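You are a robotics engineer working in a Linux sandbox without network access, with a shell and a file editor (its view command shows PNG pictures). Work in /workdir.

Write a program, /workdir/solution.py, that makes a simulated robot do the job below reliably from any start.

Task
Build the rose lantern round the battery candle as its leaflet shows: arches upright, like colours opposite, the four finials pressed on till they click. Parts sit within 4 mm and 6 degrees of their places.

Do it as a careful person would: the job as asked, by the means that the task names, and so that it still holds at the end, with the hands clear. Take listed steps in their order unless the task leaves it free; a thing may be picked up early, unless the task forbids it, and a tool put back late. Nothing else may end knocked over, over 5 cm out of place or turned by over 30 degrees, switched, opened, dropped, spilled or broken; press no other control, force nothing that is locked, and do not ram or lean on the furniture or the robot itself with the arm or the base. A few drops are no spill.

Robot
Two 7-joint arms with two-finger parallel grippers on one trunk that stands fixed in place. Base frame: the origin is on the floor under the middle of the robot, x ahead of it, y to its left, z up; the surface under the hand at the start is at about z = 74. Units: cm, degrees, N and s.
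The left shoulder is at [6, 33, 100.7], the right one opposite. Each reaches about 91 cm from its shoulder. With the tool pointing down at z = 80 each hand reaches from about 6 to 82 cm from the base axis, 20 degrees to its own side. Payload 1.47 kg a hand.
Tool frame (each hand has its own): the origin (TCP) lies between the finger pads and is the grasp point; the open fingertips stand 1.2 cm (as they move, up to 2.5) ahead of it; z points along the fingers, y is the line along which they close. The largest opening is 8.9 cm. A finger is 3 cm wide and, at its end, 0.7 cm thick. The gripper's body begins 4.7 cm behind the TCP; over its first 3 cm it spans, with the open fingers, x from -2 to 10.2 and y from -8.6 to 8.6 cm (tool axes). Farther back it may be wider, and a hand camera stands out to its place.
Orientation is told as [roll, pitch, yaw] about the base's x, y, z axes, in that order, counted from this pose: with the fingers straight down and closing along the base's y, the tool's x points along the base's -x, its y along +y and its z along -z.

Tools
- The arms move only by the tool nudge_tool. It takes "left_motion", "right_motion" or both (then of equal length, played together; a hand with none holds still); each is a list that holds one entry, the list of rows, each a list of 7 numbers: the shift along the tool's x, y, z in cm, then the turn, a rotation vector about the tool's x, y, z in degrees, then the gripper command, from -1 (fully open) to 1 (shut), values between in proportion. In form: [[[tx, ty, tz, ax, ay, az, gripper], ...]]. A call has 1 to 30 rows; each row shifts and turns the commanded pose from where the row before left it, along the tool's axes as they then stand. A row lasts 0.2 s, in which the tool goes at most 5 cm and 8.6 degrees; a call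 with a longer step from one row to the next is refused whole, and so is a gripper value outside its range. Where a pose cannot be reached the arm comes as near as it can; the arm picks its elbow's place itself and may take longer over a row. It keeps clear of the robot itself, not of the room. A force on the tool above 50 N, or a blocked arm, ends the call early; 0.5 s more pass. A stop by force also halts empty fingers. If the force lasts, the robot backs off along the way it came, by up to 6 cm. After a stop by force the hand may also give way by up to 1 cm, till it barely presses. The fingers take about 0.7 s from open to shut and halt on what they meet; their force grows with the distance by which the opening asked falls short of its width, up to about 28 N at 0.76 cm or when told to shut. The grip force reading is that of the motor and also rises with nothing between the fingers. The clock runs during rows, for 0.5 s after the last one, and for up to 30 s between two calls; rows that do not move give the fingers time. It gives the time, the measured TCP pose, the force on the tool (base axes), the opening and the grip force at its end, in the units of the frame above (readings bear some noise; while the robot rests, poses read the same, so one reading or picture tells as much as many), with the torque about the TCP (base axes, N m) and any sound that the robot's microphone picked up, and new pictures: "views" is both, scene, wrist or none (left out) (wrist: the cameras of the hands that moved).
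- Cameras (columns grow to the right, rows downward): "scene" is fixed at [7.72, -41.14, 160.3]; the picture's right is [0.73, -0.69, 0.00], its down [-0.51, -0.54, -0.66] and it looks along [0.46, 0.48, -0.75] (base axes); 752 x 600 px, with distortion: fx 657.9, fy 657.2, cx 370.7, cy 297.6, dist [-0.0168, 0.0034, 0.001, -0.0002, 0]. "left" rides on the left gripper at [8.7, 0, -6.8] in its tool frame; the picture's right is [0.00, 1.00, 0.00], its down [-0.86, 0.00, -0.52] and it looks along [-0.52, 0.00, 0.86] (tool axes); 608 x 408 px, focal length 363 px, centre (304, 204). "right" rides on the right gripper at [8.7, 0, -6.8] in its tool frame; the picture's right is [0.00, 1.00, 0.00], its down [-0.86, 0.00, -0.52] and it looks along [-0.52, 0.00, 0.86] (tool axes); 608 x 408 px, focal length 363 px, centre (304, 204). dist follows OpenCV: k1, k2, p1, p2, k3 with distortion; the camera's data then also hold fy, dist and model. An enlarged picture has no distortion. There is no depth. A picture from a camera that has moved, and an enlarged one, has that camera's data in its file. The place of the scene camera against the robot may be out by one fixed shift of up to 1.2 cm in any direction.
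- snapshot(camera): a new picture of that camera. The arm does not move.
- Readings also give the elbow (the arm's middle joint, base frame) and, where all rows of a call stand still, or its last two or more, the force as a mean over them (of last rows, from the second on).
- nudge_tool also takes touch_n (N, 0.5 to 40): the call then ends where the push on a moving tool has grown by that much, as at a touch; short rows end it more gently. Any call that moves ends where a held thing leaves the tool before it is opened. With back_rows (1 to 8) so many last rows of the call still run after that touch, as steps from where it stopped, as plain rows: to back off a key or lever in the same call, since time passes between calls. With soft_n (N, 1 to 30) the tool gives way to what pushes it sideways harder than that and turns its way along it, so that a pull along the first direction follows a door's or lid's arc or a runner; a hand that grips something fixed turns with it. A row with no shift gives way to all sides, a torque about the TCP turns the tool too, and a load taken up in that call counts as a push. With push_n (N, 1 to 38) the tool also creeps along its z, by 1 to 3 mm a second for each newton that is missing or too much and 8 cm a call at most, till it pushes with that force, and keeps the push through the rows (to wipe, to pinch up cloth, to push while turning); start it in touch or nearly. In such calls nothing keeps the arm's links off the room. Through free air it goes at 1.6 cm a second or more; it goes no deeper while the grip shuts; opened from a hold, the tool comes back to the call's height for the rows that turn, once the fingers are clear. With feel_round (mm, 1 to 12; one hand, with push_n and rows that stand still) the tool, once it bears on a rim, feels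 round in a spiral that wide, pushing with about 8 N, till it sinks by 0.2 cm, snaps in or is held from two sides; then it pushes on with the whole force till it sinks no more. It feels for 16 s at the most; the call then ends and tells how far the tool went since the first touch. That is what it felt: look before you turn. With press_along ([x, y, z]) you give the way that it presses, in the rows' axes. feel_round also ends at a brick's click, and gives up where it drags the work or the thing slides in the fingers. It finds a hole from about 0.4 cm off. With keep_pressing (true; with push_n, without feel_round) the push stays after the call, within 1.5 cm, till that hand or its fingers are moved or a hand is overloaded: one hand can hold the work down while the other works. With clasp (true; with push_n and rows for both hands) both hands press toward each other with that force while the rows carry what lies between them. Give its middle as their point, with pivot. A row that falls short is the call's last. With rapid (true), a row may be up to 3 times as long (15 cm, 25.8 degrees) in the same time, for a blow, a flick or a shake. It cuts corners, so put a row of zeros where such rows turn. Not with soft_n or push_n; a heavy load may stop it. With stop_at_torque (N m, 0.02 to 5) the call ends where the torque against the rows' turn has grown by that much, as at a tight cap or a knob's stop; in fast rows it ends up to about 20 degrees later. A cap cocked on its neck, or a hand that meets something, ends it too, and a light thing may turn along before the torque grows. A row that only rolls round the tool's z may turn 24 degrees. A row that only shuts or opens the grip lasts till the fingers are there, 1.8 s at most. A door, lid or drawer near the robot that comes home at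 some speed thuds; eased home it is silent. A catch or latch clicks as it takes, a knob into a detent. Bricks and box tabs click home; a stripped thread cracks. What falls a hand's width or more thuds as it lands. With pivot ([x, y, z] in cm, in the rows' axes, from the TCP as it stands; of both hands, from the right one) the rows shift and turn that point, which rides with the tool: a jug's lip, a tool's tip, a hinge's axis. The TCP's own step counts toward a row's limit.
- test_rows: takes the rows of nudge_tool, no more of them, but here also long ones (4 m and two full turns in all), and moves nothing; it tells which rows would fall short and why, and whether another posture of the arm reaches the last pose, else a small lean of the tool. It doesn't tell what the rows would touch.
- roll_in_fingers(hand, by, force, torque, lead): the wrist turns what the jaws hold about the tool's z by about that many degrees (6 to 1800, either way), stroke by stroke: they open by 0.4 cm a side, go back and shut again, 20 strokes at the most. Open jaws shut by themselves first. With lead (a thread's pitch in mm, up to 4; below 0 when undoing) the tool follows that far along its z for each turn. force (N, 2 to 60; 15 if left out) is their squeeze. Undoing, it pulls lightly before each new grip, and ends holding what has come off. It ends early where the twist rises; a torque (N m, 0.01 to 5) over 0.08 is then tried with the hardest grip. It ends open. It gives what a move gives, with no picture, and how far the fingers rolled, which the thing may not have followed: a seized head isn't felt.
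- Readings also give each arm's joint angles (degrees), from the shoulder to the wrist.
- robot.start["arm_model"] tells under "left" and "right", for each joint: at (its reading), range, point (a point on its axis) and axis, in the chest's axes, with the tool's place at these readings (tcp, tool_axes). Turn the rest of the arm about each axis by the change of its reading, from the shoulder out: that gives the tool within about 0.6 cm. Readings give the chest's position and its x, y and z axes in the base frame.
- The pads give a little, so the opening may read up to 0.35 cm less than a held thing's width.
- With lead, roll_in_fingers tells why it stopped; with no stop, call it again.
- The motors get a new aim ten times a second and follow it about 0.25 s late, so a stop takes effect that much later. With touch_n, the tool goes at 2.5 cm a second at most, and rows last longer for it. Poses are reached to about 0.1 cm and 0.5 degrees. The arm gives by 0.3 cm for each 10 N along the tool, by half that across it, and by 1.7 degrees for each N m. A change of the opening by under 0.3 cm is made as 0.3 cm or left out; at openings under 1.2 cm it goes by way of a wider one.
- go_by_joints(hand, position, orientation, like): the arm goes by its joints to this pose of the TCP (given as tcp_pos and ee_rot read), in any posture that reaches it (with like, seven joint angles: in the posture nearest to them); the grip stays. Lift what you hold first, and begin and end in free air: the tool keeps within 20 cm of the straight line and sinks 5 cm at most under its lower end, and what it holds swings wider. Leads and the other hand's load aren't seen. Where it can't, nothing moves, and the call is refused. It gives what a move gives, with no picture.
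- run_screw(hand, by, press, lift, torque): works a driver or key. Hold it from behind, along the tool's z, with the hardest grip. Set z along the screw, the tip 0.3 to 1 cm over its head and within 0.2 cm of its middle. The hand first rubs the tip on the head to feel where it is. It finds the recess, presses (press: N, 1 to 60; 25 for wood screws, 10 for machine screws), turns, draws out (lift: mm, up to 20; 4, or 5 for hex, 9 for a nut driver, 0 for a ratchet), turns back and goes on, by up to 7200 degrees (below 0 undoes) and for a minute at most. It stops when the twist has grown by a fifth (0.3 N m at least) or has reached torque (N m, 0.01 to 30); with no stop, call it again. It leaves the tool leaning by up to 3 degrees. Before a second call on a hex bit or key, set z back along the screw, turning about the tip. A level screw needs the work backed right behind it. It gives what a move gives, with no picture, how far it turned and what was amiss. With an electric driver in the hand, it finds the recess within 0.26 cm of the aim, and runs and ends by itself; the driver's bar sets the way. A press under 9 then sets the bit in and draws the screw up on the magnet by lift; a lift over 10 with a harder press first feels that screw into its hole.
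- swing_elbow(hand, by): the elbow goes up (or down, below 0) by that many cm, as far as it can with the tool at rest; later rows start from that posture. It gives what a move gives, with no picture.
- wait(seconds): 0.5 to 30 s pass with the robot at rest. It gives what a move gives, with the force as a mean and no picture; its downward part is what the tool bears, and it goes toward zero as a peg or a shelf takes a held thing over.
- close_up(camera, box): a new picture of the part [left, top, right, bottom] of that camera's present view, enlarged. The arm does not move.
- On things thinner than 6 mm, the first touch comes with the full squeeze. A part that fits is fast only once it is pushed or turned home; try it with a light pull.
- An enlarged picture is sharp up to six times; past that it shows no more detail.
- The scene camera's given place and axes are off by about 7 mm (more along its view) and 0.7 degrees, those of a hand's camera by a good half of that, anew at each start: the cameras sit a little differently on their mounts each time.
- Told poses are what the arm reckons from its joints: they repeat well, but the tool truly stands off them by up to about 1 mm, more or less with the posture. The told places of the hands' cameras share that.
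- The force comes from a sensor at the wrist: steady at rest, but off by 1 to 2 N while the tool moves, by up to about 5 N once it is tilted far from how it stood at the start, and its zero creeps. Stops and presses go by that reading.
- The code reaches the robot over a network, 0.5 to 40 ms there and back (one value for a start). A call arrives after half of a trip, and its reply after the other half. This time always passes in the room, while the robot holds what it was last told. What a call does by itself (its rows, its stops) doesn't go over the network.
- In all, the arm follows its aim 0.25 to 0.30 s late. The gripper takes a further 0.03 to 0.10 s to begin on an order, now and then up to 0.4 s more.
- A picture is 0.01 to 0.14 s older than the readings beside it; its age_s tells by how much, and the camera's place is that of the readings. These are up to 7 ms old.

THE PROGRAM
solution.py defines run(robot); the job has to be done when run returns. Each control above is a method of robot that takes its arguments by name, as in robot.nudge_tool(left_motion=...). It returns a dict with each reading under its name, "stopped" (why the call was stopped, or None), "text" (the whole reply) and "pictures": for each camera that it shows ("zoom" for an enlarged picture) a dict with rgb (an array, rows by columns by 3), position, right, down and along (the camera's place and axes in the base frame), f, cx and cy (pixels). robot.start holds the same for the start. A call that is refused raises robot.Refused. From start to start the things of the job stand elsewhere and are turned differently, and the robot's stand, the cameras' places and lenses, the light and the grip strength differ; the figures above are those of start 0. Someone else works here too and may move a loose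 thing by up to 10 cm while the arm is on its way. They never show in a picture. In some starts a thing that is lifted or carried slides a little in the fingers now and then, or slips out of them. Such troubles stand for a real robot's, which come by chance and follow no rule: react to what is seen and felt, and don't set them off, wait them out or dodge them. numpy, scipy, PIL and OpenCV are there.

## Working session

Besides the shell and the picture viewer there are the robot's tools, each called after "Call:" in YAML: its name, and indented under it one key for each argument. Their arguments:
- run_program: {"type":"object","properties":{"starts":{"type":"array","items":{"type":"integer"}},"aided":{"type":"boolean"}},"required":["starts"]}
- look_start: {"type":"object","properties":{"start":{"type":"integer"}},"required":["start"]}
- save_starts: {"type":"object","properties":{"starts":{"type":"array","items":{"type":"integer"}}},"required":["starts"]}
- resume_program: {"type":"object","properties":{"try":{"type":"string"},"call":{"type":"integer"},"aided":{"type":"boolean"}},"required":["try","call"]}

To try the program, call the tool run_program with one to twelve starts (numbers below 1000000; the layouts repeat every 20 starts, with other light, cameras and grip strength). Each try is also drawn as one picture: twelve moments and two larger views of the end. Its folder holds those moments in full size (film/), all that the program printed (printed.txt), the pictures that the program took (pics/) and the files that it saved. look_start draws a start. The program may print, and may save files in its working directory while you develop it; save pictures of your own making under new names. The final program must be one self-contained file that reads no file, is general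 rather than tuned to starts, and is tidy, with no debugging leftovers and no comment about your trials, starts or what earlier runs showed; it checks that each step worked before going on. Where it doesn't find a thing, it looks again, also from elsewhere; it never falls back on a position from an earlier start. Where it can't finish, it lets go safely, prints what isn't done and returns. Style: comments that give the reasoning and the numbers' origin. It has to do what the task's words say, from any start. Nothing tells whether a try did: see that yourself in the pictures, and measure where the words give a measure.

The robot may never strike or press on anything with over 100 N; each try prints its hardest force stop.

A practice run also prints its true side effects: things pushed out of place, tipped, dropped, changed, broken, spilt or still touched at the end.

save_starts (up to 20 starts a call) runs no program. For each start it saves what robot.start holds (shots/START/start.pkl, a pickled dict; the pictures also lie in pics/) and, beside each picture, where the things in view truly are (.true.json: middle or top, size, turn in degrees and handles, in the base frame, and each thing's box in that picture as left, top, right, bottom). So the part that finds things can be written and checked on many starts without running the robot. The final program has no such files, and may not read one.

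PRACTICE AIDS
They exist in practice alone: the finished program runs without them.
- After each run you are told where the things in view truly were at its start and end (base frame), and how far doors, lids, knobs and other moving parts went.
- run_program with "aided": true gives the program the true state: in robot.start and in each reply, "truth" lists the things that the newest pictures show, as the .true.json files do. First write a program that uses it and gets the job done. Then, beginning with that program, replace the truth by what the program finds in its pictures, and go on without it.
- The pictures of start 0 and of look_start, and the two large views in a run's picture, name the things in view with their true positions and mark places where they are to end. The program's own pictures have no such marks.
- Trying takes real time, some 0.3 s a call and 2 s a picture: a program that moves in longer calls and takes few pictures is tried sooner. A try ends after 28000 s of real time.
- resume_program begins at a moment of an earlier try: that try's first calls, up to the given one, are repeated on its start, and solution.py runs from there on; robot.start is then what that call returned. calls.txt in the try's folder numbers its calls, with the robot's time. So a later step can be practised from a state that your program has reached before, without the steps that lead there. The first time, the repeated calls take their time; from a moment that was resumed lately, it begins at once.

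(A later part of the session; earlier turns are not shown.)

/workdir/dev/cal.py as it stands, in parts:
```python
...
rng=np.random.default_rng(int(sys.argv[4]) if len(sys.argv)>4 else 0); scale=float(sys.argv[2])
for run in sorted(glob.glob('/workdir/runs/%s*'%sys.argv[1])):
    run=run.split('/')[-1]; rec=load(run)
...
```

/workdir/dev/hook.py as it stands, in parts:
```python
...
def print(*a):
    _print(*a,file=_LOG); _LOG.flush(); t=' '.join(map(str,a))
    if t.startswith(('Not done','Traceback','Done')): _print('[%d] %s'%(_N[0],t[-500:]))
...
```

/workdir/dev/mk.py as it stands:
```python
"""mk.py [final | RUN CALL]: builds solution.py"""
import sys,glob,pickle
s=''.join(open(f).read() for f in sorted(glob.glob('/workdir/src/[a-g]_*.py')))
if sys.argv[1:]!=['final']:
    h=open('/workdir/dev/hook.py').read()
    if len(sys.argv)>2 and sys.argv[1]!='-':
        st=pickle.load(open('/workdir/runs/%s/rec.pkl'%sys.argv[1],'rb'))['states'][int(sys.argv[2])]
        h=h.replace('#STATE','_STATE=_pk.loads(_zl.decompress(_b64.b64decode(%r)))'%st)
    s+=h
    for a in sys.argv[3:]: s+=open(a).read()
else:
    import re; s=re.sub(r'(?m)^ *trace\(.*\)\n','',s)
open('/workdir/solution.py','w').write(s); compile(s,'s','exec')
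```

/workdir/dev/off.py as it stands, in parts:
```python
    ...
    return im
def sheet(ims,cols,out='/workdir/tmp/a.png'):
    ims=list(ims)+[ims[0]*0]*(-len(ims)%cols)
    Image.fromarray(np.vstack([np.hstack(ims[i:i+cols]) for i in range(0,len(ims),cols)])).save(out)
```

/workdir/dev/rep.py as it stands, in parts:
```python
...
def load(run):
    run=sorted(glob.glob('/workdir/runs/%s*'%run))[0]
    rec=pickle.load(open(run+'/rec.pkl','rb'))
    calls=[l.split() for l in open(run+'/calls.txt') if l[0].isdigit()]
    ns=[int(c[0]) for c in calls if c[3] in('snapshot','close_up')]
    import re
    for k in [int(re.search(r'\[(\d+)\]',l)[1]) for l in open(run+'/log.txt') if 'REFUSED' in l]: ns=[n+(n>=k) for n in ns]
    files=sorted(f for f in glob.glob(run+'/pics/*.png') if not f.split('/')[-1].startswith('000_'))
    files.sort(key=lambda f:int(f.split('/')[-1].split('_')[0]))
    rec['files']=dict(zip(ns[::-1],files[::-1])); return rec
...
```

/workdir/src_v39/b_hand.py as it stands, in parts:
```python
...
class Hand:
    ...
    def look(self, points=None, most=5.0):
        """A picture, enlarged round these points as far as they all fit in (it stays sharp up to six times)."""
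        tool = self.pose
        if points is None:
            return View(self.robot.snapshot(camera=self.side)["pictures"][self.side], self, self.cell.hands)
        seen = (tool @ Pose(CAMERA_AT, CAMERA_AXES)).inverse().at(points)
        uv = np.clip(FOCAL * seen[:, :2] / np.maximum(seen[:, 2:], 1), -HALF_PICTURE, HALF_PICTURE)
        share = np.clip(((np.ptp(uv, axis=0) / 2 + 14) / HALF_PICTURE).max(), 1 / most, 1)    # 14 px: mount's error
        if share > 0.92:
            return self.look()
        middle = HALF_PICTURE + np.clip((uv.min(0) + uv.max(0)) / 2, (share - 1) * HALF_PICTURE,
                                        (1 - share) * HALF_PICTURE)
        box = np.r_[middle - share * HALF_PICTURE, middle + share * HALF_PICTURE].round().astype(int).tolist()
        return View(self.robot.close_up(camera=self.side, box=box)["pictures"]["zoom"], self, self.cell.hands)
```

Call:
run_program:
  starts: [200,201,202,203,204,205,206,207,208,209,210,211]

```text
start 200: the program ran to its end; ended at 964 s after 509 calls; force stops 0; side effects: none; picture: runs/039_start200/film.png
truly, at the start (base frame, cm): lantern plinth middle [50.5, -1.0, 75.2], turned -173.0 degrees; grooved post middle [50.0, 12.0, 81.3], turned -90.0 degrees; red window panel middle [50.2, 22.0, 79.5], turned -90.0 degrees; grooved post middle [55.0, 12.0, 81.3], turned -90.0 degrees; green window panel middle [55.2, 22.0, 79.5], turned -90.0 degrees; grooved post middle [60.0, 12.0, 81.3], turned -90.0 degrees; red window panel middle [60.2, 22.0, 79.5], turned -90.0 degrees; grooved post middle [65.0, 12.0, 81.3], turned -90.0 degrees; green window panel middle [65.2, 22.0, 79.5], turned -90.0 degrees; lantern crown middle [62.0, -21.8, 75.6], turned -90.0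 degrees; battery candle middle [60.2, -33.3, 76.3], turned -43.0 degrees; finial middle [41.1, -23.7, 74.8], turned 119.0 degrees; finial middle [52.5, -22.8, 75.2], turned 160.0 degrees; finial middle [53.7, -31.9, 75.2], turned 35.0 degrees; finial middle [48.9, -30.6, 75.2], turned 65.0 degrees; lantern parts tray middle [58.0, -25.3, 74.6], turned -90.0 degrees
truly, at the end (base frame, cm): lantern plinth middle [50.5, -1.0, 75.2], turned -173.0 degrees; grooved post middle [46.7, -6.0, 81.5], turned -173.0 degrees; red window panel middle [51.2, -5.5, 81.3], turned 8.0 degrees; grooved post middle [45.5, 2.9, 81.5], turned 8.0 degrees; green window panel middle [55.1, -0.4, 81.3], turned -83.0 degrees; grooved post middle [54.4, 4.0, 81.5], turned -173.0 degrees; red window panel middle [50.0, 3.5, 81.3], turned 7.0 degrees; grooved post middle [55.6, -4.9, 81.5], turned -83.0 degrees; green window panel middle [46.1, -1.7, 81.3], turned -83.0 degrees; lantern crown middle [50.6, -1.0, 86.8], turned -83.0 degrees; battery candle middle [50.6, -0.9, 77.8], turned 83.0 degrees; finial middle [45.5, 2.9, 88.5], turned 54.0 degrees; finial middle [55.6, -4.9, 88.5], turned 22.0 degrees; finial middle [46.7, -6.0, 88.5], turned 53.0 degrees; folded cream t-shirt middle [55.5, -50.4, 77.1], turned -89.0 degrees
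Done: the lantern is built.

start 201: the program ran to its end; ended at 987 s after 524 calls; force stops 0; side effects: none; picture: runs/039_start201/film.png
truly, at the start (base frame, cm): lantern plinth middle [56.1, -1.5, 75.2], turned 174.0 degrees; grooved post middle [50.0, 12.0, 81.3], turned -90.0 degrees; red window panel middle [50.2, 22.0, 79.5], turned -90.0 degrees; grooved post middle [55.0, 12.0, 81.3], turned -90.0 degrees; green window panel middle [55.2, 22.0, 79.5], turned -90.0 degrees; grooved post middle [60.0, 12.0, 81.3], turned -90.0 degrees; red window panel middle [60.2, 22.0, 79.5], turned -90.0 degrees; grooved post middle [65.0, 12.0, 81.3], turned -90.0 degrees; green window panel middle [65.2, 22.0, 79.5], turned -90.0 degrees; lantern crown middle [62.0, -21.8, 75.6], turned -90.0 degrees; battery candle middle [48.3, -34.0, 76.3], turned 150.0 degrees; finial middle [37.8, -17.3, 74.8], turned 144.0 degrees; finial middle [53.3, -22.8, 75.2], turned 69.0 degrees; finial middle [54.4, -31.0, 75.2], turned -90.0 degrees; finial middle [68.5, -34.0, 75.2], turned 157.0 degrees; panel rack middle [57.5, 18.0, 75.0], turned -90.0 degrees
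truly, at the end (base frame, cm): lantern plinth middle [56.1, -1.4, 75.2], turned 174.0 degrees; grooved post middle [60.1, -6.3, 81.5], turned -96.0 degrees; red window panel middle [56.6, 3.1, 81.3], turned -6.0 degrees; grooved post middle [52.1, 3.5, 81.5], turned -96.0 degrees; green window panel middle [60.6, -1.9, 81.3], turned -96.0 degrees; grooved post middle [61.1, 2.6, 81.5], turned -96.0 degrees; red window panel middle [55.7, -5.9, 81.3], turned -6.0 degrees; grooved post middle [51.2, -5.4, 81.5], turned -96.0 degrees; green window panel middle [51.7, -1.0, 81.3], turned -96.0 degrees; lantern crown middle [56.1, -1.4, 86.8], turned -96.0 degrees; battery candle middle [56.2, -1.4, 77.8], turned 175.0 degrees; finial middle [52.1, 3.5, 88.5], turned 85.0 degrees; finial middle [61.1, 2.6, 88.5], turned 70.0 degrees; finial middle [51.2, -5.4, 88.5], turned 99.0 degrees; finial middle [60.1, -6.3, 88.5], turned 70.0 degrees; folded cream t-shirt middle [55.5, -50.4, 77.1], turned -89.0 degrees
Done: the lantern is built.

start 202: the program ran to its end; ended at 1152 s after 593 calls; force stops 0; side effects: none; picture: runs/039_start202/film.png
truly, at the start (base frame, cm): lantern plinth middle [51.2, -7.8, 75.2], turned -28.0 degrees; grooved post middle [50.0, 7.0, 81.3], turned -90.0 degrees; red window panel middle [50.2, 17.0, 79.5], turned -90.0 degrees; grooved post middle [55.0, 7.0, 81.3], turned -90.0 degrees; green window panel middle [55.2, 17.0, 79.5], turned -90.0 degrees; grooved post middle [60.0, 7.0, 81.3], turned -90.0 degrees; red window panel middle [60.2, 17.0, 79.5], turned -90.0 degrees; grooved post middle [65.0, 7.0, 81.3], turned -90.0 degrees; green window panel middle [65.2, 17.0, 79.5], turned -90.0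 degrees; lantern crown middle [62.0, -26.8, 75.6], turned -90.0 degrees; battery candle middle [59.3, -38.7, 76.3], turned -112.0 degrees; finial middle [48.0, -21.9, 75.2], turned 21.0 degrees; finial middle [54.7, -40.2, 75.2], turned 65.0 degrees; finial middle [66.7, -39.2, 75.2], turned 104.0 degrees; finial middle [47.5, -32.1, 75.2], turned 6.0 degrees; panel rack middle [57.5, 13.0, 75.0], turned -90.0 degrees
truly, at the end (base frame, cm): lantern plinth middle [51.1, -7.9, 75.2], turned -28.0 degrees; grooved post middle [49.2, -1.8, 81.5], turned -118.0 degrees; red window panel middle [55.2, -9.9, 81.3], turned -118.0 degrees; grooved post middle [53.0, -13.9, 81.5], turned -118.0 degrees; green window panel middle [53.3, -3.9, 81.3], turned -28.0 degrees; grooved post middle [45.1, -9.8, 81.5], turned -28.0 degrees; red window panel middle [47.2, -5.8, 81.3], turned -118.0 degrees; grooved post middle [57.2, -6.0, 81.5], turned -118.0 degrees; green window panel middle [49.1, -11.8, 81.3], turned -27.0 degrees; lantern crown middle [51.1, -7.8, 86.8], turned -28.0 degrees; battery candle middle [51.2, -7.8, 77.8], turned -79.0 degrees; finial middle [57.2, -6.0, 88.5], turned -42.0 degrees; finial middle [45.1, -9.7, 88.5], turned -73.0 degrees; finial middle [53.0, -13.9, 88.5], turned -72.0 degrees; finial middle [49.2, -1.8, 88.5], turned 47.0 degrees; folded cream t-shirt middle [55.5, -55.4, 77.1], turned -89.0 degrees
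Looking again: the crown slipped out of the fingers.
Done: the lantern is built.

start 203: the program ran to its end; ended at 1235 s after 605 calls; force stops 0; side effects: none; picture: runs/039_start203/film.png
truly, at the start (base frame, cm): lantern plinth middle [57.5, -3.4, 75.2], turned -107.0 degrees; grooved post middle [55.2, 12.4, 81.3], turned -94.0 degrees; red window panel middle [56.1, 22.4, 79.5], turned -94.0 degrees; grooved post middle [60.1, 12.1, 81.3], turned -94.0 degrees; green window panel middle [61.1, 22.0, 79.5], turned -94.0 degrees; grooved post middle [65.1, 11.7, 81.3], turned -94.0 degrees; red window panel middle [66.1, 21.6, 79.5], turned -94.0 degrees; grooved post middle [70.1, 11.3, 81.3], turned -94.0 degrees; green window panel middle [71.1, 21.2, 79.5], turned -94.0 degrees; lantern crown middle [67.0, -21.8, 75.6], turned -90.0 degrees; battery candle middle [61.0, -33.9, 76.3], turned -152.0 degrees; finial middle [43.1, -15.6, 74.8], turned 100.0 degrees; finial middle [55.0, -33.9, 75.2], turned 156.0 degrees; finial middle [70.6, -33.9, 75.2], turned -169.0 degrees; finial middle [52.5, -20.6, 75.2], turned -52.0 degrees; lantern parts tray middle [63.0, -25.3, 74.6], turned -90.0 degrees
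truly, at the end (base frame, cm): lantern plinth middle [57.5, -3.4, 75.2], turned -107.0 degrees; grooved post middle [54.5, 2.2, 81.5], turned -107.0 degrees; red window panel middle [61.9, -4.8, 81.3], turned -107.0 degrees; grooved post middle [51.9, -6.4, 81.5], turned -107.0 degrees; green window panel middle [56.3, -7.8, 81.3], turned -17.0 degrees; grooved post middle [63.2, -0.4, 81.5], turned -107.0 degrees; red window panel middle [53.3, -2.1, 81.3], turned -107.0 degrees; grooved post middle [60.5, -9.1, 81.5], turned -107.0 degrees; green window panel middle [58.9, 0.8, 81.3], turned -17.0 degrees; lantern crown middle [57.5, -3.4, 86.8], turned -107.0 degrees; battery candle middle [57.6, -3.4, 77.8], turned -20.0 degrees; finial middle [51.9, -6.4, 88.5], turned 22.0 degrees; finial middle [63.2, -0.4, 88.5], turned -36.0 degrees; finial middle [54.5, 2.2, 88.5], turned -31.0 degrees; finial middle [60.5, -9.1, 88.5], turned -59.0 degrees; folded cream t-shirt middle [60.5, -50.4, 77.1], turned -89.0 degrees
Looking again: the post doesn't go in.
Looking again: the red panel slipped out of the fingers.
Done: the lantern is built.

start 204: the program ran to its end; ended at 1174 s after 602 calls; force stops 0; side effects: none; picture: runs/039_start204/film.png
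truly, at the start (base frame, cm): lantern plinth middle [66.9, 2.3, 75.2], turned -157.0 degrees; grooved post middle [55.0, 17.0, 81.3], turned -90.0 degrees; red window panel middle [55.2, 27.0, 79.5], turned -90.0 degrees; grooved post middle [60.0, 17.0, 81.3], turned -90.0 degrees; green window panel middle [60.2, 27.0, 79.5], turned -90.0 degrees; grooved post middle [65.0, 17.0, 81.3], turned -90.0 degrees; red window panel middle [65.2, 27.0, 79.5], turned -90.0 degrees; grooved post middle [70.0, 17.0, 81.3], turned -90.0 degrees; green window panel middle [70.2, 27.0, 79.5], turned -90.0 degrees; lantern crown middle [67.0, -16.8, 75.6], turned -90.0 degrees; battery candle middle [67.0, -27.5, 76.3], turned -90.0 degrees; finial middle [39.7, -8.8, 74.8], turned 85.0 degrees; finial middle [57.6, -22.7, 75.2], turned -13.0 degrees; finial middle [52.3, -25.2, 75.2], turned 0.0 degrees; finial middle [56.4, -13.5, 75.2], turned -54.0 degrees; lantern parts tray middle [63.0, -20.3, 74.6], turned -90.0 degrees
truly, at the end (base frame, cm): lantern plinth middle [66.9, 2.3, 75.2], turned -157.0 degrees; grooved post middle [72.8, -0.1, 81.5], turned -156.0 degrees; red window panel middle [62.7, 0.4, 81.3], turned -67.0 degrees; grooved post middle [64.5, -3.7, 81.5], turned -157.0 degrees; green window panel middle [68.7, -1.8, 81.3], turned 23.0 degrees; grooved post middle [61.0, 4.6, 81.5], turned -157.0 degrees; red window panel middle [71.1, 4.0, 81.3], turned -67.0 degrees; grooved post middle [69.2, 8.2, 81.5], turned -66.0 degrees; green window panel middle [65.2, 6.4, 81.3], turned 23.0 degrees; lantern crown middle [66.8, 2.3, 86.8], turned -66.0 degrees; battery candle middle [66.9, 2.3, 77.8], turned -127.0 degrees; finial middle [72.8, -0.1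, 88.5], turned -96.0 degrees; finial middle [69.2, 8.2, 88.5], turned 10.0 degrees; finial middle [64.5, -3.7, 88.5], turned -44.0 degrees; finial middle [60.9, 4.6, 88.5], turned -112.0 degrees; folded cream t-shirt middle [60.5, -45.4, 77.1], turned -89.0 degrees
Looking again: the red panel slipped out of the fingers.
Looking again: the red panel slipped out of the fingers.
Done: the lantern is built.

start 205: the program ran to its end; ended at 1032 s after 534 calls; force stops 0; side effects: none; picture: runs/039_start205/film.png
truly, at the start (base frame, cm): lantern plinth middle [51.1, -2.8, 75.2], turned 4.0 degrees; grooved post middle [50.0, 12.0, 81.3], turned -90.0 degrees; red window panel middle [50.2, 22.0, 79.5], turned -90.0 degrees; grooved post middle [55.0, 12.0, 81.3], turned -90.0 degrees; green window panel middle [55.2, 22.0, 79.5], turned -90.0 degrees; grooved post middle [60.0, 12.0, 81.3], turned -90.0 degrees; red window panel middle [60.2, 22.0, 79.5], turned -90.0 degrees; grooved post middle [65.0, 12.0, 81.3], turned -90.0 degrees; green window panel middle [65.2, 22.0, 79.5], turned -90.0 degrees; lantern crown middle [62.0, -21.8, 75.6], turned -90.0 degrees; battery candle middle [56.5, -32.1, 76.3], turned -1.0 degrees; finial middle [38.7, -23.6, 74.8], turned -147.0 degrees; finial middle [50.5, -22.8, 75.6], turned -90.0 degrees; finial middle [69.0, -31.6, 75.2], turned 46.0 degrees; finial middle [47.5, -19.1, 75.2], turned 5.0 degrees; panel rack middle [57.5, 18.0, 75.0], turned -90.0 degrees
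truly, at the end (base frame, cm): lantern plinth middle [51.1, -2.7, 75.2], turned 3.0 degrees; grooved post middle [46.9, -7.5, 81.5], turned -176.0 degrees; red window panel middle [51.4, -7.1, 81.3], turned 3.0 degrees; grooved post middle [55.3, 2.0, 81.5], turned -87.0 degrees; green window panel middle [55.6, -2.4, 81.3], turned -87.0 degrees; grooved post middle [46.3, 1.5, 81.5], turned -87.0 degrees; red window panel middle [50.9, 1.8, 81.3], turned 4.0 degrees; grooved post middle [55.9, -6.9, 81.5], turned -177.0 degrees; green window panel middle [46.6, -3.0, 81.3], turned -86.0 degrees; lantern crown middle [51.1, -2.7, 86.8], turned -87.0 degrees; battery candle middle [51.2, -2.7, 77.8], turned -28.0 degrees; finial middle [55.3, 2.0, 88.5], turned 47.0 degrees; finial middle [46.9, -7.5, 88.5], turned -56.0 degrees; finial middle [46.4, 1.5, 88.5], turned -72.0 degrees; finial middle [55.8, -6.9, 88.5], turned -115.0 degrees; folded cream t-shirt middle [55.5, -50.4, 77.1], turned -89.0 degrees
Looking again: the finial isn't where it was seen.
Done: the lantern is built.

start 206: the program ran to its end; ended at 995 s after 523 calls; force stops 0; side effects: none; picture: runs/039_start206/film.png
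truly, at the start (base frame, cm): lantern plinth middle [64.5, 6.6, 75.2], turned 108.0 degrees; grooved post middle [50.0, 22.0, 81.3], turned -90.0 degrees; red window panel middle [50.2, 32.0, 79.5], turned -90.0 degrees; grooved post middle [55.0, 22.0, 81.3], turned -90.0 degrees; green window panel middle [55.2, 32.0, 79.5], turned -90.0 degrees; grooved post middle [60.0, 22.0, 81.3], turned -90.0 degrees; red window panel middle [60.2, 32.0, 79.5], turned -90.0 degrees; grooved post middle [65.0, 22.0, 81.3], turned -90.0 degrees; green window panel middle [65.2, 32.0, 79.5], turned -90.0 degrees; lantern crown middle [62.0, -11.8, 75.6], turned -90.0 degrees; battery candle middle [63.4, -24.2, 76.3], turned 159.0 degrees; finial middle [39.6, -8.8, 74.8], turned 4.0 degrees; finial middle [55.8, -24.8, 75.2], turned 84.0 degrees; finial middle [47.4, -8.7, 75.2], turned -28.0 degrees; finial middle [49.1, -21.4, 75.2], turned -1.0 degrees; lantern parts tray middle [58.0, -15.3, 74.6], turned -90.0 degrees
truly, at the end (base frame, cm): lantern plinth middle [64.5, 6.6, 75.2], turned 108.0 degrees; grooved post middle [70.2, 3.8, 81.5], turned -72.0 degrees; red window panel middle [66.0, 2.4, 81.3], turned 18.0 degrees; grooved post middle [58.8, 9.5, 81.5], turned -72.0 degrees; green window panel middle [60.2, 5.2, 81.3], turned -72.0 degrees; grooved post middle [61.7, 0.9, 81.5], turned -162.0 degrees; red window panel middle [63.2, 10.9, 81.3], turned 19.0 degrees; grooved post middle [67.4, 12.3, 81.5], turned -72.0 degrees; green window panel middle [68.8, 8.1, 81.3], turned -72.0 degrees; lantern crown middle [64.5, 6.6, 86.8], turned -72.0 degrees; battery candle middle [64.5, 6.7, 77.8], turned 117.0 degrees; finial middle [61.7, 0.9, 88.5],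 turned 76.0 degrees; finial middle [58.8, 9.5, 88.5], turned 165.0 degrees; finial middle [67.4, 12.3, 88.5], turned -112.0 degrees; finial middle [70.2, 3.8, 88.5], turned -57.0 degrees; folded cream t-shirt middle [55.5, -40.5, 77.1], turned -89.0 degrees
Done: the lantern is built.

start 207: the program ran to its end; ended at 1264 s after 632 calls; force stops 0; side effects: none; picture: runs/039_start207/film.png
truly, at the start (base frame, cm): lantern plinth middle [56.0, 1.6, 75.2], turned -35.0 degrees; grooved post middle [50.3, 17.9, 81.3], turned -95.0 degrees; red window panel middle [51.4, 27.9, 79.5], turned -95.0 degrees; grooved post middle [55.3, 17.5, 81.3], turned -95.0 degrees; green window panel middle [56.4, 27.4, 79.5], turned -95.0 degrees; grooved post middle [60.3, 17.0, 81.3], turned -95.0 degrees; red window panel middle [61.4, 27.0, 79.5], turned -95.0 degrees; grooved post middle [65.2, 16.6, 81.3], turned -95.0 degrees; green window panel middle [66.3, 26.5, 79.5], turned -95.0 degrees; lantern crown middle [62.0, -16.8, 75.6], turned -90.0 degrees; battery candle middle [51.6, -27.4, 76.3], turned -14.0 degrees; finial middle [39.6, -22.1, 74.8], turned -139.0 degrees; finial middle [50.8, -22.1, 75.2], turned -75.0 degrees; finial middle [56.6, -25.9, 75.2], turned 13.0 degrees; finial middle [68.7, -27.0, 75.2], turned 139.0 degrees; panel rack middle [58.3, 23.2, 75.0], turned -95.0 degrees
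truly, at the end (base frame, cm): lantern plinth middle [56.1, 1.6, 75.2], turned -35.0 degrees; grooved post middle [57.1, -4.7, 81.5], turned -125.0 degrees; red window panel middle [59.7, -1.0, 81.3], turned 55.0 degrees; grooved post middle [49.8, 0.5, 81.5], turned -125.0 degrees; green window panel middle [58.7, 5.2, 81.3], turned -35.0 degrees; grooved post middle [55.0, 7.9, 81.5], turned -125.0 degrees; red window panel middle [52.4, 4.2, 81.3], turned 55.0 degrees; grooved post middle [62.3, 2.7, 81.5], turned -125.0 degrees; lantern crown middle [56.1, 1.6, 86.8], turned -35.0 degrees; battery candle middle [56.1, 1.6, 77.8], turned -50.0 degrees; finial middle [49.8, 0.5, 88.5], turned -83.0 degrees; finial middle [62.3, 2.7, 88.5], turned 10.0 degrees; finial middle [57.2, -4.7, 88.5], turned 10.0 degrees; folded cream t-shirt middle [55.5, -45.4, 77.1], turned -89.0 degrees
Looking again: the post slipped out of the fingers.
Looking again: the finial isn't where it was seen.
Done: the lantern is built.

start 208: the program ran to its end; ended at 1096 s after 572 calls; force stops 0; side effects: none; picture: runs/039_start208/film.png
truly, at the start (base frame, cm): lantern plinth middle [60.7, 3.1, 75.2], turned 3.0 degrees; grooved post middle [55.0, 17.0, 81.3], turned -90.0 degrees; red window panel middle [55.2, 27.0, 79.5], turned -90.0 degrees; grooved post middle [60.0, 17.0, 81.3], turned -90.0 degrees; green window panel middle [60.2, 27.0, 79.5], turned -90.0 degrees; grooved post middle [65.0, 17.0, 81.3], turned -90.0 degrees; red window panel middle [65.2, 27.0, 79.5], turned -90.0 degrees; grooved post middle [70.0, 17.0, 81.3], turned -90.0 degrees; green window panel middle [70.2, 27.0, 79.5], turned -90.0 degrees; lantern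 crown middle [66.2, -15.6, 75.6], turned -91.0 degrees; battery candle middle [61.7, -25.8, 76.3], turned 26.0 degrees; finial middle [38.5, -13.9, 74.8], turned 177.0 degrees; finial middle [52.1, -24.3, 75.2], turned 94.0 degrees; finial middle [71.7, -24.2, 75.2], turned 133.0 degrees; finial middle [68.5, -27.2, 75.2], turned 120.0 degrees; lantern parts tray middle [62.1, -19.0, 74.6], turned -91.0 degrees
truly, at the end (base frame, cm): lantern plinth middle [60.7, 3.1, 75.2], turned 3.0 degrees; grooved post middle [56.5, -1.7, 81.5], turned -87.0 degrees; red window panel middle [61.0, -1.4, 81.3], turned 3.0 degrees; grooved post middle [65.4, -1.2, 81.5], turned -88.0 degrees; green window panel middle [65.2, 3.3, 81.3], turned -87.0 degrees; grooved post middle [65.0, 7.8, 81.5], turned -88.0 degrees; red window panel middle [60.6, 7.5, 81.3], turned 3.0 degrees; grooved post middle [56.0, 7.3, 81.5], turned -87.0 degrees; green window panel middle [56.3, 2.8, 81.3], turned -87.0 degrees; lantern crown middle [60.7, 3.0, 86.8], turned -87.0 degrees; battery candle middle [60.8, 3.1, 77.8], turned -1.0 degrees; finial middle [56.5, -1.7, 88.5], turned -26.0 degrees; finial middle [65.4, -1.2, 88.5], turned 16.0 degrees; finial middle [65.0, 7.8, 88.5], turned 47.0 degrees; finial middle [56.1, 7.3, 88.5], turned 46.0 degrees; folded cream t-shirt middle [60.5, -45.4, 77.1], turned -89.0 degrees
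Looking again: the finial isn't where it was seen.
Done: the lantern is built.

start 209: the program ran to its end; ended at 1104 s after 565 calls; force stops 0; side effects: none; picture: runs/039_start209/film.png
truly, at the start (base frame, cm): lantern plinth middle [70.1, -14.1, 75.2], turned 78.0 degrees; grooved post middle [60.0, 2.0, 81.3], turned -90.0 degrees; red window panel middle [60.2, 12.0, 79.5], turned -90.0 degrees; grooved post middle [65.0, 2.0, 81.3], turned -90.0 degrees; green window panel middle [65.2, 12.0, 79.5], turned -90.0 degrees; grooved post middle [70.0, 2.0, 81.3], turned -90.0 degrees; red window panel middle [70.2, 12.0, 79.5], turned -90.0 degrees; grooved post middle [75.0, 2.0, 81.3], turned -90.0 degrees; green window panel middle [75.2, 12.0, 79.5], turned -90.0 degrees; lantern crown middle [72.0, -31.8, 75.6], turned -90.0 degrees; battery candle middle [78.3, -44.6, 76.3], turned -147.0 degrees; finial middle [63.3, -26.2, 75.2], turned -125.0 degrees; finial middle [73.0, -42.8, 75.2], turned 15.0 degrees; finial middle [65.6, -45.0, 75.2], turned 46.0 degrees; finial middle [64.5, -41.6, 75.2], turned 26.0 degrees; lantern parts tray middle [68.0, -35.3, 74.6], turned -90.0 degrees
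truly, at the end (base frame, cm): lantern plinth middle [70.0, -14.1, 75.2], turned 78.0 degrees; grooved post middle [73.5, -19.4, 81.5], turned -102.0 degrees; red window panel middle [65.7, -13.1, 81.3], turned -101.0 degrees; grooved post middle [64.7, -17.5, 81.5], turned -102.0 degrees; green window panel middle [69.2, -18.4, 81.3], turned 168.0 degrees; grooved post middle [75.4, -10.6, 81.5], turned -102.0 degrees; red window panel middle [74.4, -15.0, 81.3], turned -102.0 degrees; grooved post middle [66.6, -8.7, 81.5], turned -102.0 degrees; green window panel middle [71.0, -9.7, 81.3], turned -12.0 degrees; lantern crown middle [70.1, -14.0, 86.8], turned -102.0 degrees; battery candle middle [70.1, -14.1, 77.8], turned -144.0 degrees; finial middle [66.6, -8.7, 88.5], turned 1.0 degrees; finial middle [75.4, -10.6, 88.5], turned -88.0 degrees; finial middle [73.5, -19.4, 88.5], turned -89.0 degrees; finial middle [64.7, -17.5, 88.5], turned -89.0 degrees
Looking again: the finial isn't where it was seen.
Done: the lantern is built.

start 210: the program ran to its end; ended at 1652 s after 778 calls; force stops 0; side effects: none; picture: runs/039_start210/film.png
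truly, at the start (base frame, cm): lantern plinth middle [62.8, -2.1, 75.2], turned 67.0 degrees; grooved post middle [59.5, 13.0, 81.3], turned -95.0 degrees; red window panel middle [60.6, 23.0, 79.5], turned -95.0 degrees; grooved post middle [64.5, 12.6, 81.3], turned -95.0 degrees; green window panel middle [65.6, 22.5, 79.5], turned -95.0 degrees; grooved post middle [69.5, 12.2, 81.3], turned -95.0 degrees; red window panel middle [70.6, 22.1, 79.5], turned -95.0 degrees; grooved post middle [74.5, 11.7, 81.3], turned -95.0 degrees; green window panel middle [75.5, 21.7, 79.5], turned -95.0 degrees; lantern crown middle [72.0, -21.8, 75.6], turned -90.0 degrees; battery candle middle [74.7, -34.2, 76.3], turned 101.0 degrees; finial middle [47.9, -13.1, 74.8], turned 130.0 degrees; finial middle [57.7, -23.0, 75.2], turned -133.0 degrees; finial middle [64.3, -35.4, 75.2], turned 23.0 degrees; finial middle [59.9, -26.9, 75.2], turned 42.0 degrees; panel rack middle [67.5, 18.4, 75.0], turned -95.0 degrees
truly, at the end (base frame, cm): lantern plinth middle [62.8, -2.1, 75.2], turned 67.0 degrees; grooved post middle [65.2, -8.0, 81.5], turned -114.0 degrees; red window panel middle [67.0, -3.9, 81.3], turned -113.0 degrees; grooved post middle [60.4, 3.7, 81.5], turned -113.0 degrees; green window panel middle [61.1, -6.3, 81.3], turned 157.0 degrees; grooved post middle [56.9, -4.5, 81.5], turned -113.0 degrees; red window panel middle [58.7, -0.4, 81.3], turned -113.0 degrees; grooved post middle [68.7, 0.2, 81.5], turned -113.0 degrees; green window panel middle [64.6, 2.0, 81.3], turned -23.0 degrees; lantern crown middle [62.7, -2.2, 86.8], turned -23.0 degrees; battery candle middle [62.8, -2.2, 77.8], turned -134.0 degrees; finial middle [56.9, -4.5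, 88.5], turned 37.0 degrees; finial middle [65.2, -8.0, 88.5], turned 21.0 degrees; finial middle [68.7, 0.2, 88.5], turned 83.0 degrees; finial middle [60.4, 3.7, 88.5], turned -129.0 degrees; folded cream t-shirt middle [65.5, -50.4, 77.1], turned -89.0 degrees
Looking again: the post slipped out of the fingers.
Looking again: the green panel slipped out of the fingers.
Looking again: the green panel slipped out of the fingers.
Looking again: the crown slipped out of the fingers.
Looking again: the crown isn't where it was seen.
Looking again: the fingers didn't get the crown.
Done: the lantern is built.

start 211: the program ran to its end; ended at 1025 s after 530 calls; force stops 0; side effects: none; picture: runs/039_start211/film.png
truly, at the start (base frame, cm): lantern plinth middle [55.8, 4.7, 75.2], turned -176.0 degrees; grooved post middle [54.1, 23.2, 81.3], turned -101.0 degrees; red window panel middle [56.2, 33.0, 79.5], turned -101.0 degrees; grooved post middle [59.0, 22.2, 81.3], turned -101.0 degrees; green window panel middle [61.1, 32.0, 79.5], turned -101.0 degrees; grooved post middle [63.9, 21.2, 81.3], turned -101.0 degrees; red window panel middle [66.0, 31.0, 79.5], turned -101.0 degrees; grooved post middle [68.8, 20.2, 81.3], turned -101.0 degrees; green window panel middle [70.9, 30.0, 79.5], turned -101.0 degrees; lantern crown middle [67.0, -11.8, 75.6], turned -90.0 degrees; battery candle middle [55.6, -18.2, 76.3], turned -89.0 degrees; finial middle [41.8, -14.6, 74.8], turned 151.0 degrees; finial middle [53.0, -12.8, 75.2], turned 101.0 degrees; finial middle [73.1, -21.4, 75.2], turned 140.0 degrees; finial middle [58.0, -12.7, 75.2], turned 94.0 degrees; panel rack middle [62.6, 27.6, 75.0], turned -101.0 degrees
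truly, at the end (base frame, cm): lantern plinth middle [55.8, 4.9, 75.2], turned -176.0 degrees; grooved post middle [51.0, 9.1, 81.5], turned -86.0 degrees; red window panel middle [51.3, 4.6, 81.3], turned 94.0 degrees; grooved post middle [60.0, 9.6, 81.5], turned -86.0 degrees; green window panel middle [56.2, 0.4, 81.3], turned -176.0 degrees; grooved post middle [51.6, 0.1, 81.5], turned -86.0 degrees; red window panel middle [60.3, 5.1, 81.3], turned 93.0 degrees; grooved post middle [60.6, 0.7, 81.5], turned -86.0 degrees; green window panel middle [55.6, 9.4, 81.3], turned -176.0 degrees; lantern crown middle [55.8, 4.9, 86.8], turned -87.0 degrees; battery candle middle [55.9, 4.9, 77.8], turned -115.0 degrees; finial middle [51.6, 0.1, 88.5], turned -26.0 degrees; finial middle [51.0, 9.1, 88.5], turned 107.0 degrees; finial middle [60.6, 0.7, 88.5], turned 107.0 degrees; finial middle [60.0, 9.6, 88.5], turned 77.0 degrees; folded cream t-shirt middle [60.5, -40.4, 77.1], turned -89.0 degrees
Done: the lantern is built.
```

```bash
cd /workdir; cat > dev/last.py <<'E'
"""last.py RUN...: the program's last picture and the film's last moment -> tmp/a.png"""
import sys,glob,cv2,numpy as np
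rows=[]
for r in sys.argv[1:]:
    d=sorted(glob.glob('/workdir/runs/%s*'%r))[0]
    f=sorted(glob.glob(d+'/pics/*.png'),key=lambda f:int(f.split('/')[-1].split('_')[0]))
    a=cv2.resize(cv2.imread(f[-1]),(608,408)); film=cv2.imread(d+'/film.png')[600:,:640]
    cv2.putText(a,r,(5,20),0,.7,(0,0,255),2)
    rows.append(np.hstack([a,cv2.resize(film,(653,408))]))
cv2.imwrite('/workdir/tmp/a.png',np.vstack(rows))
E
python dev/last.py 039_start200 039_start207 038_start116; tail -5 runs/039_start200/calls.txt; grep -il snap runs/039_start200/*.txt
```

```text
505 954.5 s nudge_tool
506 955.9 s nudge_tool
507 955.9 s close_up
508 960.2 s nudge_tool
509 963.6 s go_by_joints
runs/039_start200/calls.txt
```

View /workdir/tmp/a.png

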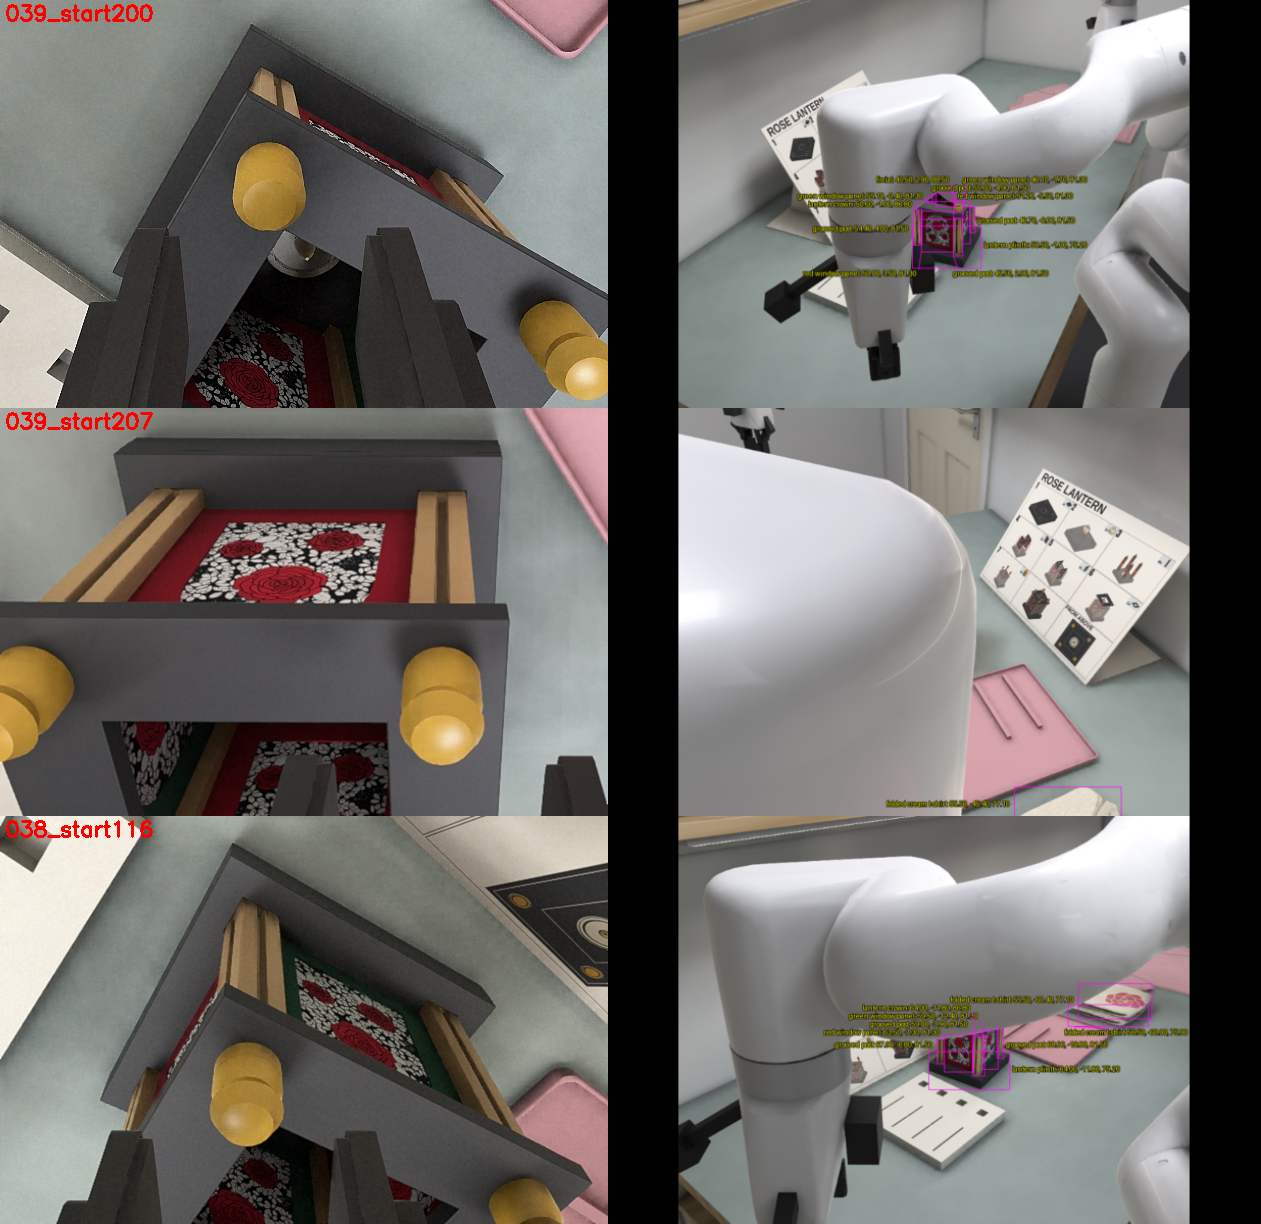

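```bash
cd /workdir; cat > dev/fp.py <<'E'
"""fp.py RUN from to [cols] [width]: pictures of a final-build run by call number -> tmp/a.png"""
import sys,glob,cv2,numpy as np
d=sorted(glob.glob('/workdir/runs/%s*'%sys.argv[1]))[0]
calls=[l.split() for l in open(d+'/calls.txt') if l[0].isdigit()]
ns=[(int(c[0]),c[3]) for c in calls if c[3] in('snapshot','close_up')]
f=sorted((f for f in glob.glob(d+'/pics/*.png') if '/000_' not in f),key=lambda f:int(f.split('/')[-1].split('_')[0]))
F=dict(zip([n for n,_ in ns][::-1],f[::-1]))
if len(sys.argv)<3: print(len(ns),len(f),[n for n,k in ns if k=='snapshot']); sys.exit()
sel=[int(a) for a in sys.argv[2].split(',')] if ',' in sys.argv[2] else [n for n in sorted(F) if int(sys.argv[2])<=n<=int(sys.argv[3])]
cols=int(sys.argv[4]) if len(sys.argv)>4 else 4; w=int(sys.argv[5]) if len(sys.argv)>5 else 456
ims=[]
for n in sel:
    n=min(F,key=lambda k:abs(k-n)); im=cv2.resize(cv2.imread(F[n]),(w,w*408//608),interpolation=cv2.INTER_AREA); cv2.putText(im,str(n),(5,20),0,.7,(0,0,255),2); ims.append(im)
ims+=[ims[0]*0]*(-len(ims)%cols)
cv2.imwrite('/workdir/tmp/a.png',np.vstack([np.hstack(ims[i:i+cols]) for i in range(0,len(ims),cols)]))
E
python dev/fp.py 039_start203; python dev/fp.py 039_start210
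```

```text
125 125 [8, 10, 12, 15, 17, 19, 63, 98, 100, 116, 118, 126, 135, 148, 150, 152, 154, 158, 160, 168, 209, 235, 237, 239, 241, 244, 246, 248, 250, 263, 287, 290, 312, 315, 318, 390, 593]
175 175 [8, 10, 12, 15, 17, 19, 63, 82, 84, 104, 106, 108, 110, 114, 116, 118, 120, 151, 153, 193, 246, 248, 250, 252, 256, 258, 260, 262, 310, 312, 314, 316, 319, 321, 323, 325, 393, 395, 397, 399, 403, 405, 407, 409, 418, 420, 422, 424, 428, 430, 432, 434, 454, 456, 458, 460, 464, 466, 468, 470, 536, 629, 631]
```

```bash
cd /workdir; python dev/fp.py 039_start203 104 176 5 380; sed -n 110,147p runs/039_start203/calls.txt | awk '{printf "%s:%s:%s ",$1,$2,substr($4,1,5)}'
```

```text
110:217.5:close 111:222.0:nudge 112:223.0:nudge 113:225.0:nudge 114:229.3:nudge 115:232.5:nudge 116:232.6:snaps 117:234.4:nudge 118:234.5:snaps 119:235.8:nudge 120:239.0:nudge 121:242.6:nudge 122:246.2:nudge 123:249.8:nudge 124:251.0:nudge 125:254.6:go_by 126:254.7:snaps 127:254.7:close 128:256.4:nudge 129:259.6:nudge 130:263.2:nudge 131:266.8:nudge 132:270.4:nudge 133:271.6:nudge 134:272.8:nudge 135:272.8:snaps 136:272.9:close 137:274.6:nudge 138:277.7:nudge 139:281.3:nudge 140:284.9:nudge 141:288.5:nudge 142:289.7:nudge 143:296.3:nudge 144:299.9:go_by 145:303.1:go_by 146:304.1:nudge 147:307.4:go_by 
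```

View /workdir/tmp/a.png

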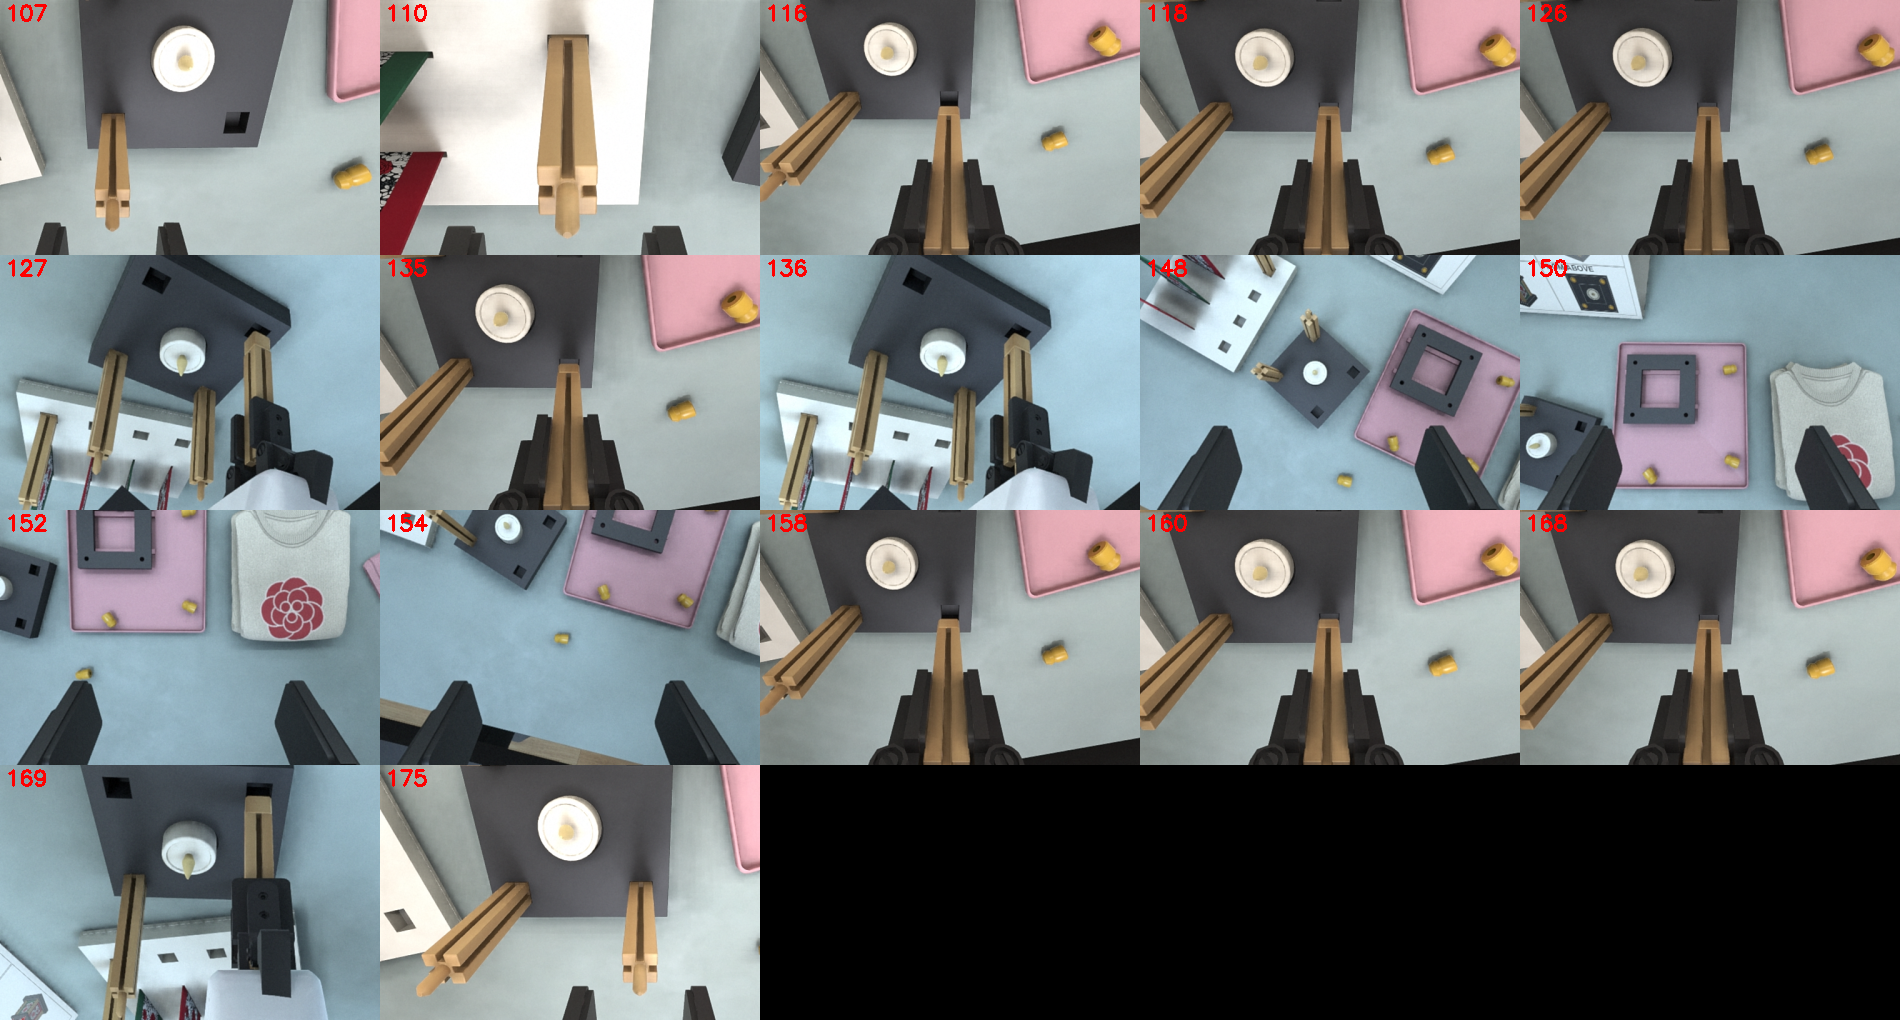

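```bash
cd /workdir; cp solution.py final_v39.py; python dev/mk.py
```

```text
(no output)
```

Call:
run_program:
  starts: [203,210]

```text
start 203: the program ran to its end; ended at 1231 s after 599 calls; force stops 0; side effects: none; picture: runs/040_start203/film.png
truly, at the start (base frame, cm): lantern plinth middle [57.5, -3.4, 75.2], turned -107.0 degrees; grooved post middle [55.2, 12.4, 81.3], turned -94.0 degrees; red window panel middle [56.1, 22.4, 79.5], turned -94.0 degrees; grooved post middle [60.1, 12.1, 81.3], turned -94.0 degrees; green window panel middle [61.1, 22.0, 79.5], turned -94.0 degrees; grooved post middle [65.1, 11.7, 81.3], turned -94.0 degrees; red window panel middle [66.1, 21.6, 79.5], turned -94.0 degrees; grooved post middle [70.1, 11.3, 81.3], turned -94.0 degrees; green window panel middle [71.1, 21.2, 79.5], turned -94.0 degrees; lantern crown middle [67.0, -21.8, 75.6], turned -90.0 degrees; battery candle middle [61.0, -33.9, 76.3], turned -152.0 degrees; finial middle [43.1, -15.6, 74.8], turned 100.0 degrees; finial middle [55.0, -33.9, 75.2], turned 156.0 degrees; finial middle [70.6, -33.9, 75.2], turned -169.0 degrees; finial middle [52.5, -20.6, 75.2], turned -52.0 degrees; lantern parts tray middle [63.0, -25.3, 74.6], turned -90.0 degrees
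truly, at the end (base frame, cm): lantern plinth middle [57.5, -3.2, 75.2], turned -106.0 degrees; grooved post middle [54.5, 2.4, 81.5], turned -106.0 degrees; red window panel middle [56.3, -7.5, 81.3], turned -16.0 degrees; grooved post middle [51.9, -6.2, 81.5], turned -106.0 degrees; green window panel middle [61.8, -4.4, 81.3], turned -107.0 degrees; grooved post middle [63.1, -0.1, 81.5], turned -107.0 degrees; red window panel middle [58.8, 1.1, 81.3], turned -16.0 degrees; grooved post middle [60.6, -8.8, 81.5], turned -107.0 degrees; green window panel middle [53.2, -1.9, 81.3], turned -106.0 degrees; lantern crown middle [57.5, -3.2, 86.8], turned -107.0 degrees; battery candle middle [57.5, -3.2, 77.8], turned -19.0 degrees; finial middle [51.9, -6.2, 88.5], turned 43.0 degrees; finial middle [63.1, -0.1, 88.5], turned -32.0 degrees; finial middle [54.5, 2.4, 88.5], turned -30.0 degrees; finial middle [60.5, -8.7, 88.5], turned -53.0 degrees; folded cream t-shirt middle [60.5, -50.4, 77.1], turned -89.0 degrees
[599] Done: the lantern is built.

start 210: the program ran to its end; ended at 1244 s after 627 calls; force stops 0; side effects: none; picture: runs/040_start210/film.png
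truly, at the start (base frame, cm): lantern plinth middle [62.8, -2.1, 75.2], turned 67.0 degrees; grooved post middle [59.5, 13.0, 81.3], turned -95.0 degrees; red window panel middle [60.6, 23.0, 79.5], turned -95.0 degrees; grooved post middle [64.5, 12.6, 81.3], turned -95.0 degrees; green window panel middle [65.6, 22.5, 79.5], turned -95.0 degrees; grooved post middle [69.5, 12.2, 81.3], turned -95.0 degrees; red window panel middle [70.6, 22.1, 79.5], turned -95.0 degrees; grooved post middle [74.5, 11.7, 81.3], turned -95.0 degrees; green window panel middle [75.5, 21.7, 79.5], turned -95.0 degrees; lantern crown middle [72.0, -21.8, 75.6], turned -90.0 degrees; battery candle middle [74.7, -34.2, 76.3], turned 101.0 degrees; finial middle [47.9, -13.1, 74.8], turned 130.0 degrees; finial middle [57.7, -23.0, 75.2], turned -133.0 degrees; finial middle [64.3, -35.4, 75.2], turned 23.0 degrees; finial middle [59.9, -26.9, 75.2], turned 42.0 degrees; panel rack middle [67.5, 18.4, 75.0], turned -95.0 degrees
truly, at the end (base frame, cm): lantern plinth middle [62.8, -2.0, 75.2], turned 67.0 degrees; grooved post middle [68.7, 0.4, 81.5], turned -114.0 degrees; grooved post middle [60.5, 3.9, 81.5], turned -114.0 degrees; green window panel middle [64.7, 2.1, 81.3], turned -23.0 degrees; grooved post middle [56.9, -4.4, 81.5], turned -113.0 degrees; red window panel middle [58.7, -0.2, 81.3], turned -113.0 degrees; grooved post middle [65.2, -7.9, 81.5], turned -114.0 degrees; green window panel middle [61.1, -6.2, 81.3], turned -23.0 degrees; lantern crown middle [62.8, -2.0, 86.8], turned -113.0 degrees; battery candle middle [62.9, -2.0, 77.8], turned -133.0 degrees; finial middle [56.9, -4.4, 88.5], turned 36.0 degrees; finial middle [60.5, 3.9, 88.5], turned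 -39.0 degrees; finial middle [68.7, 0.4, 88.5], turned -120.0 degrees; finial middle [65.2, -7.9, 88.5], turned -70.0 degrees; folded cream t-shirt middle [65.5, -50.4, 77.1], turned -89.0 degrees
[627] Done: the lantern is built.
```

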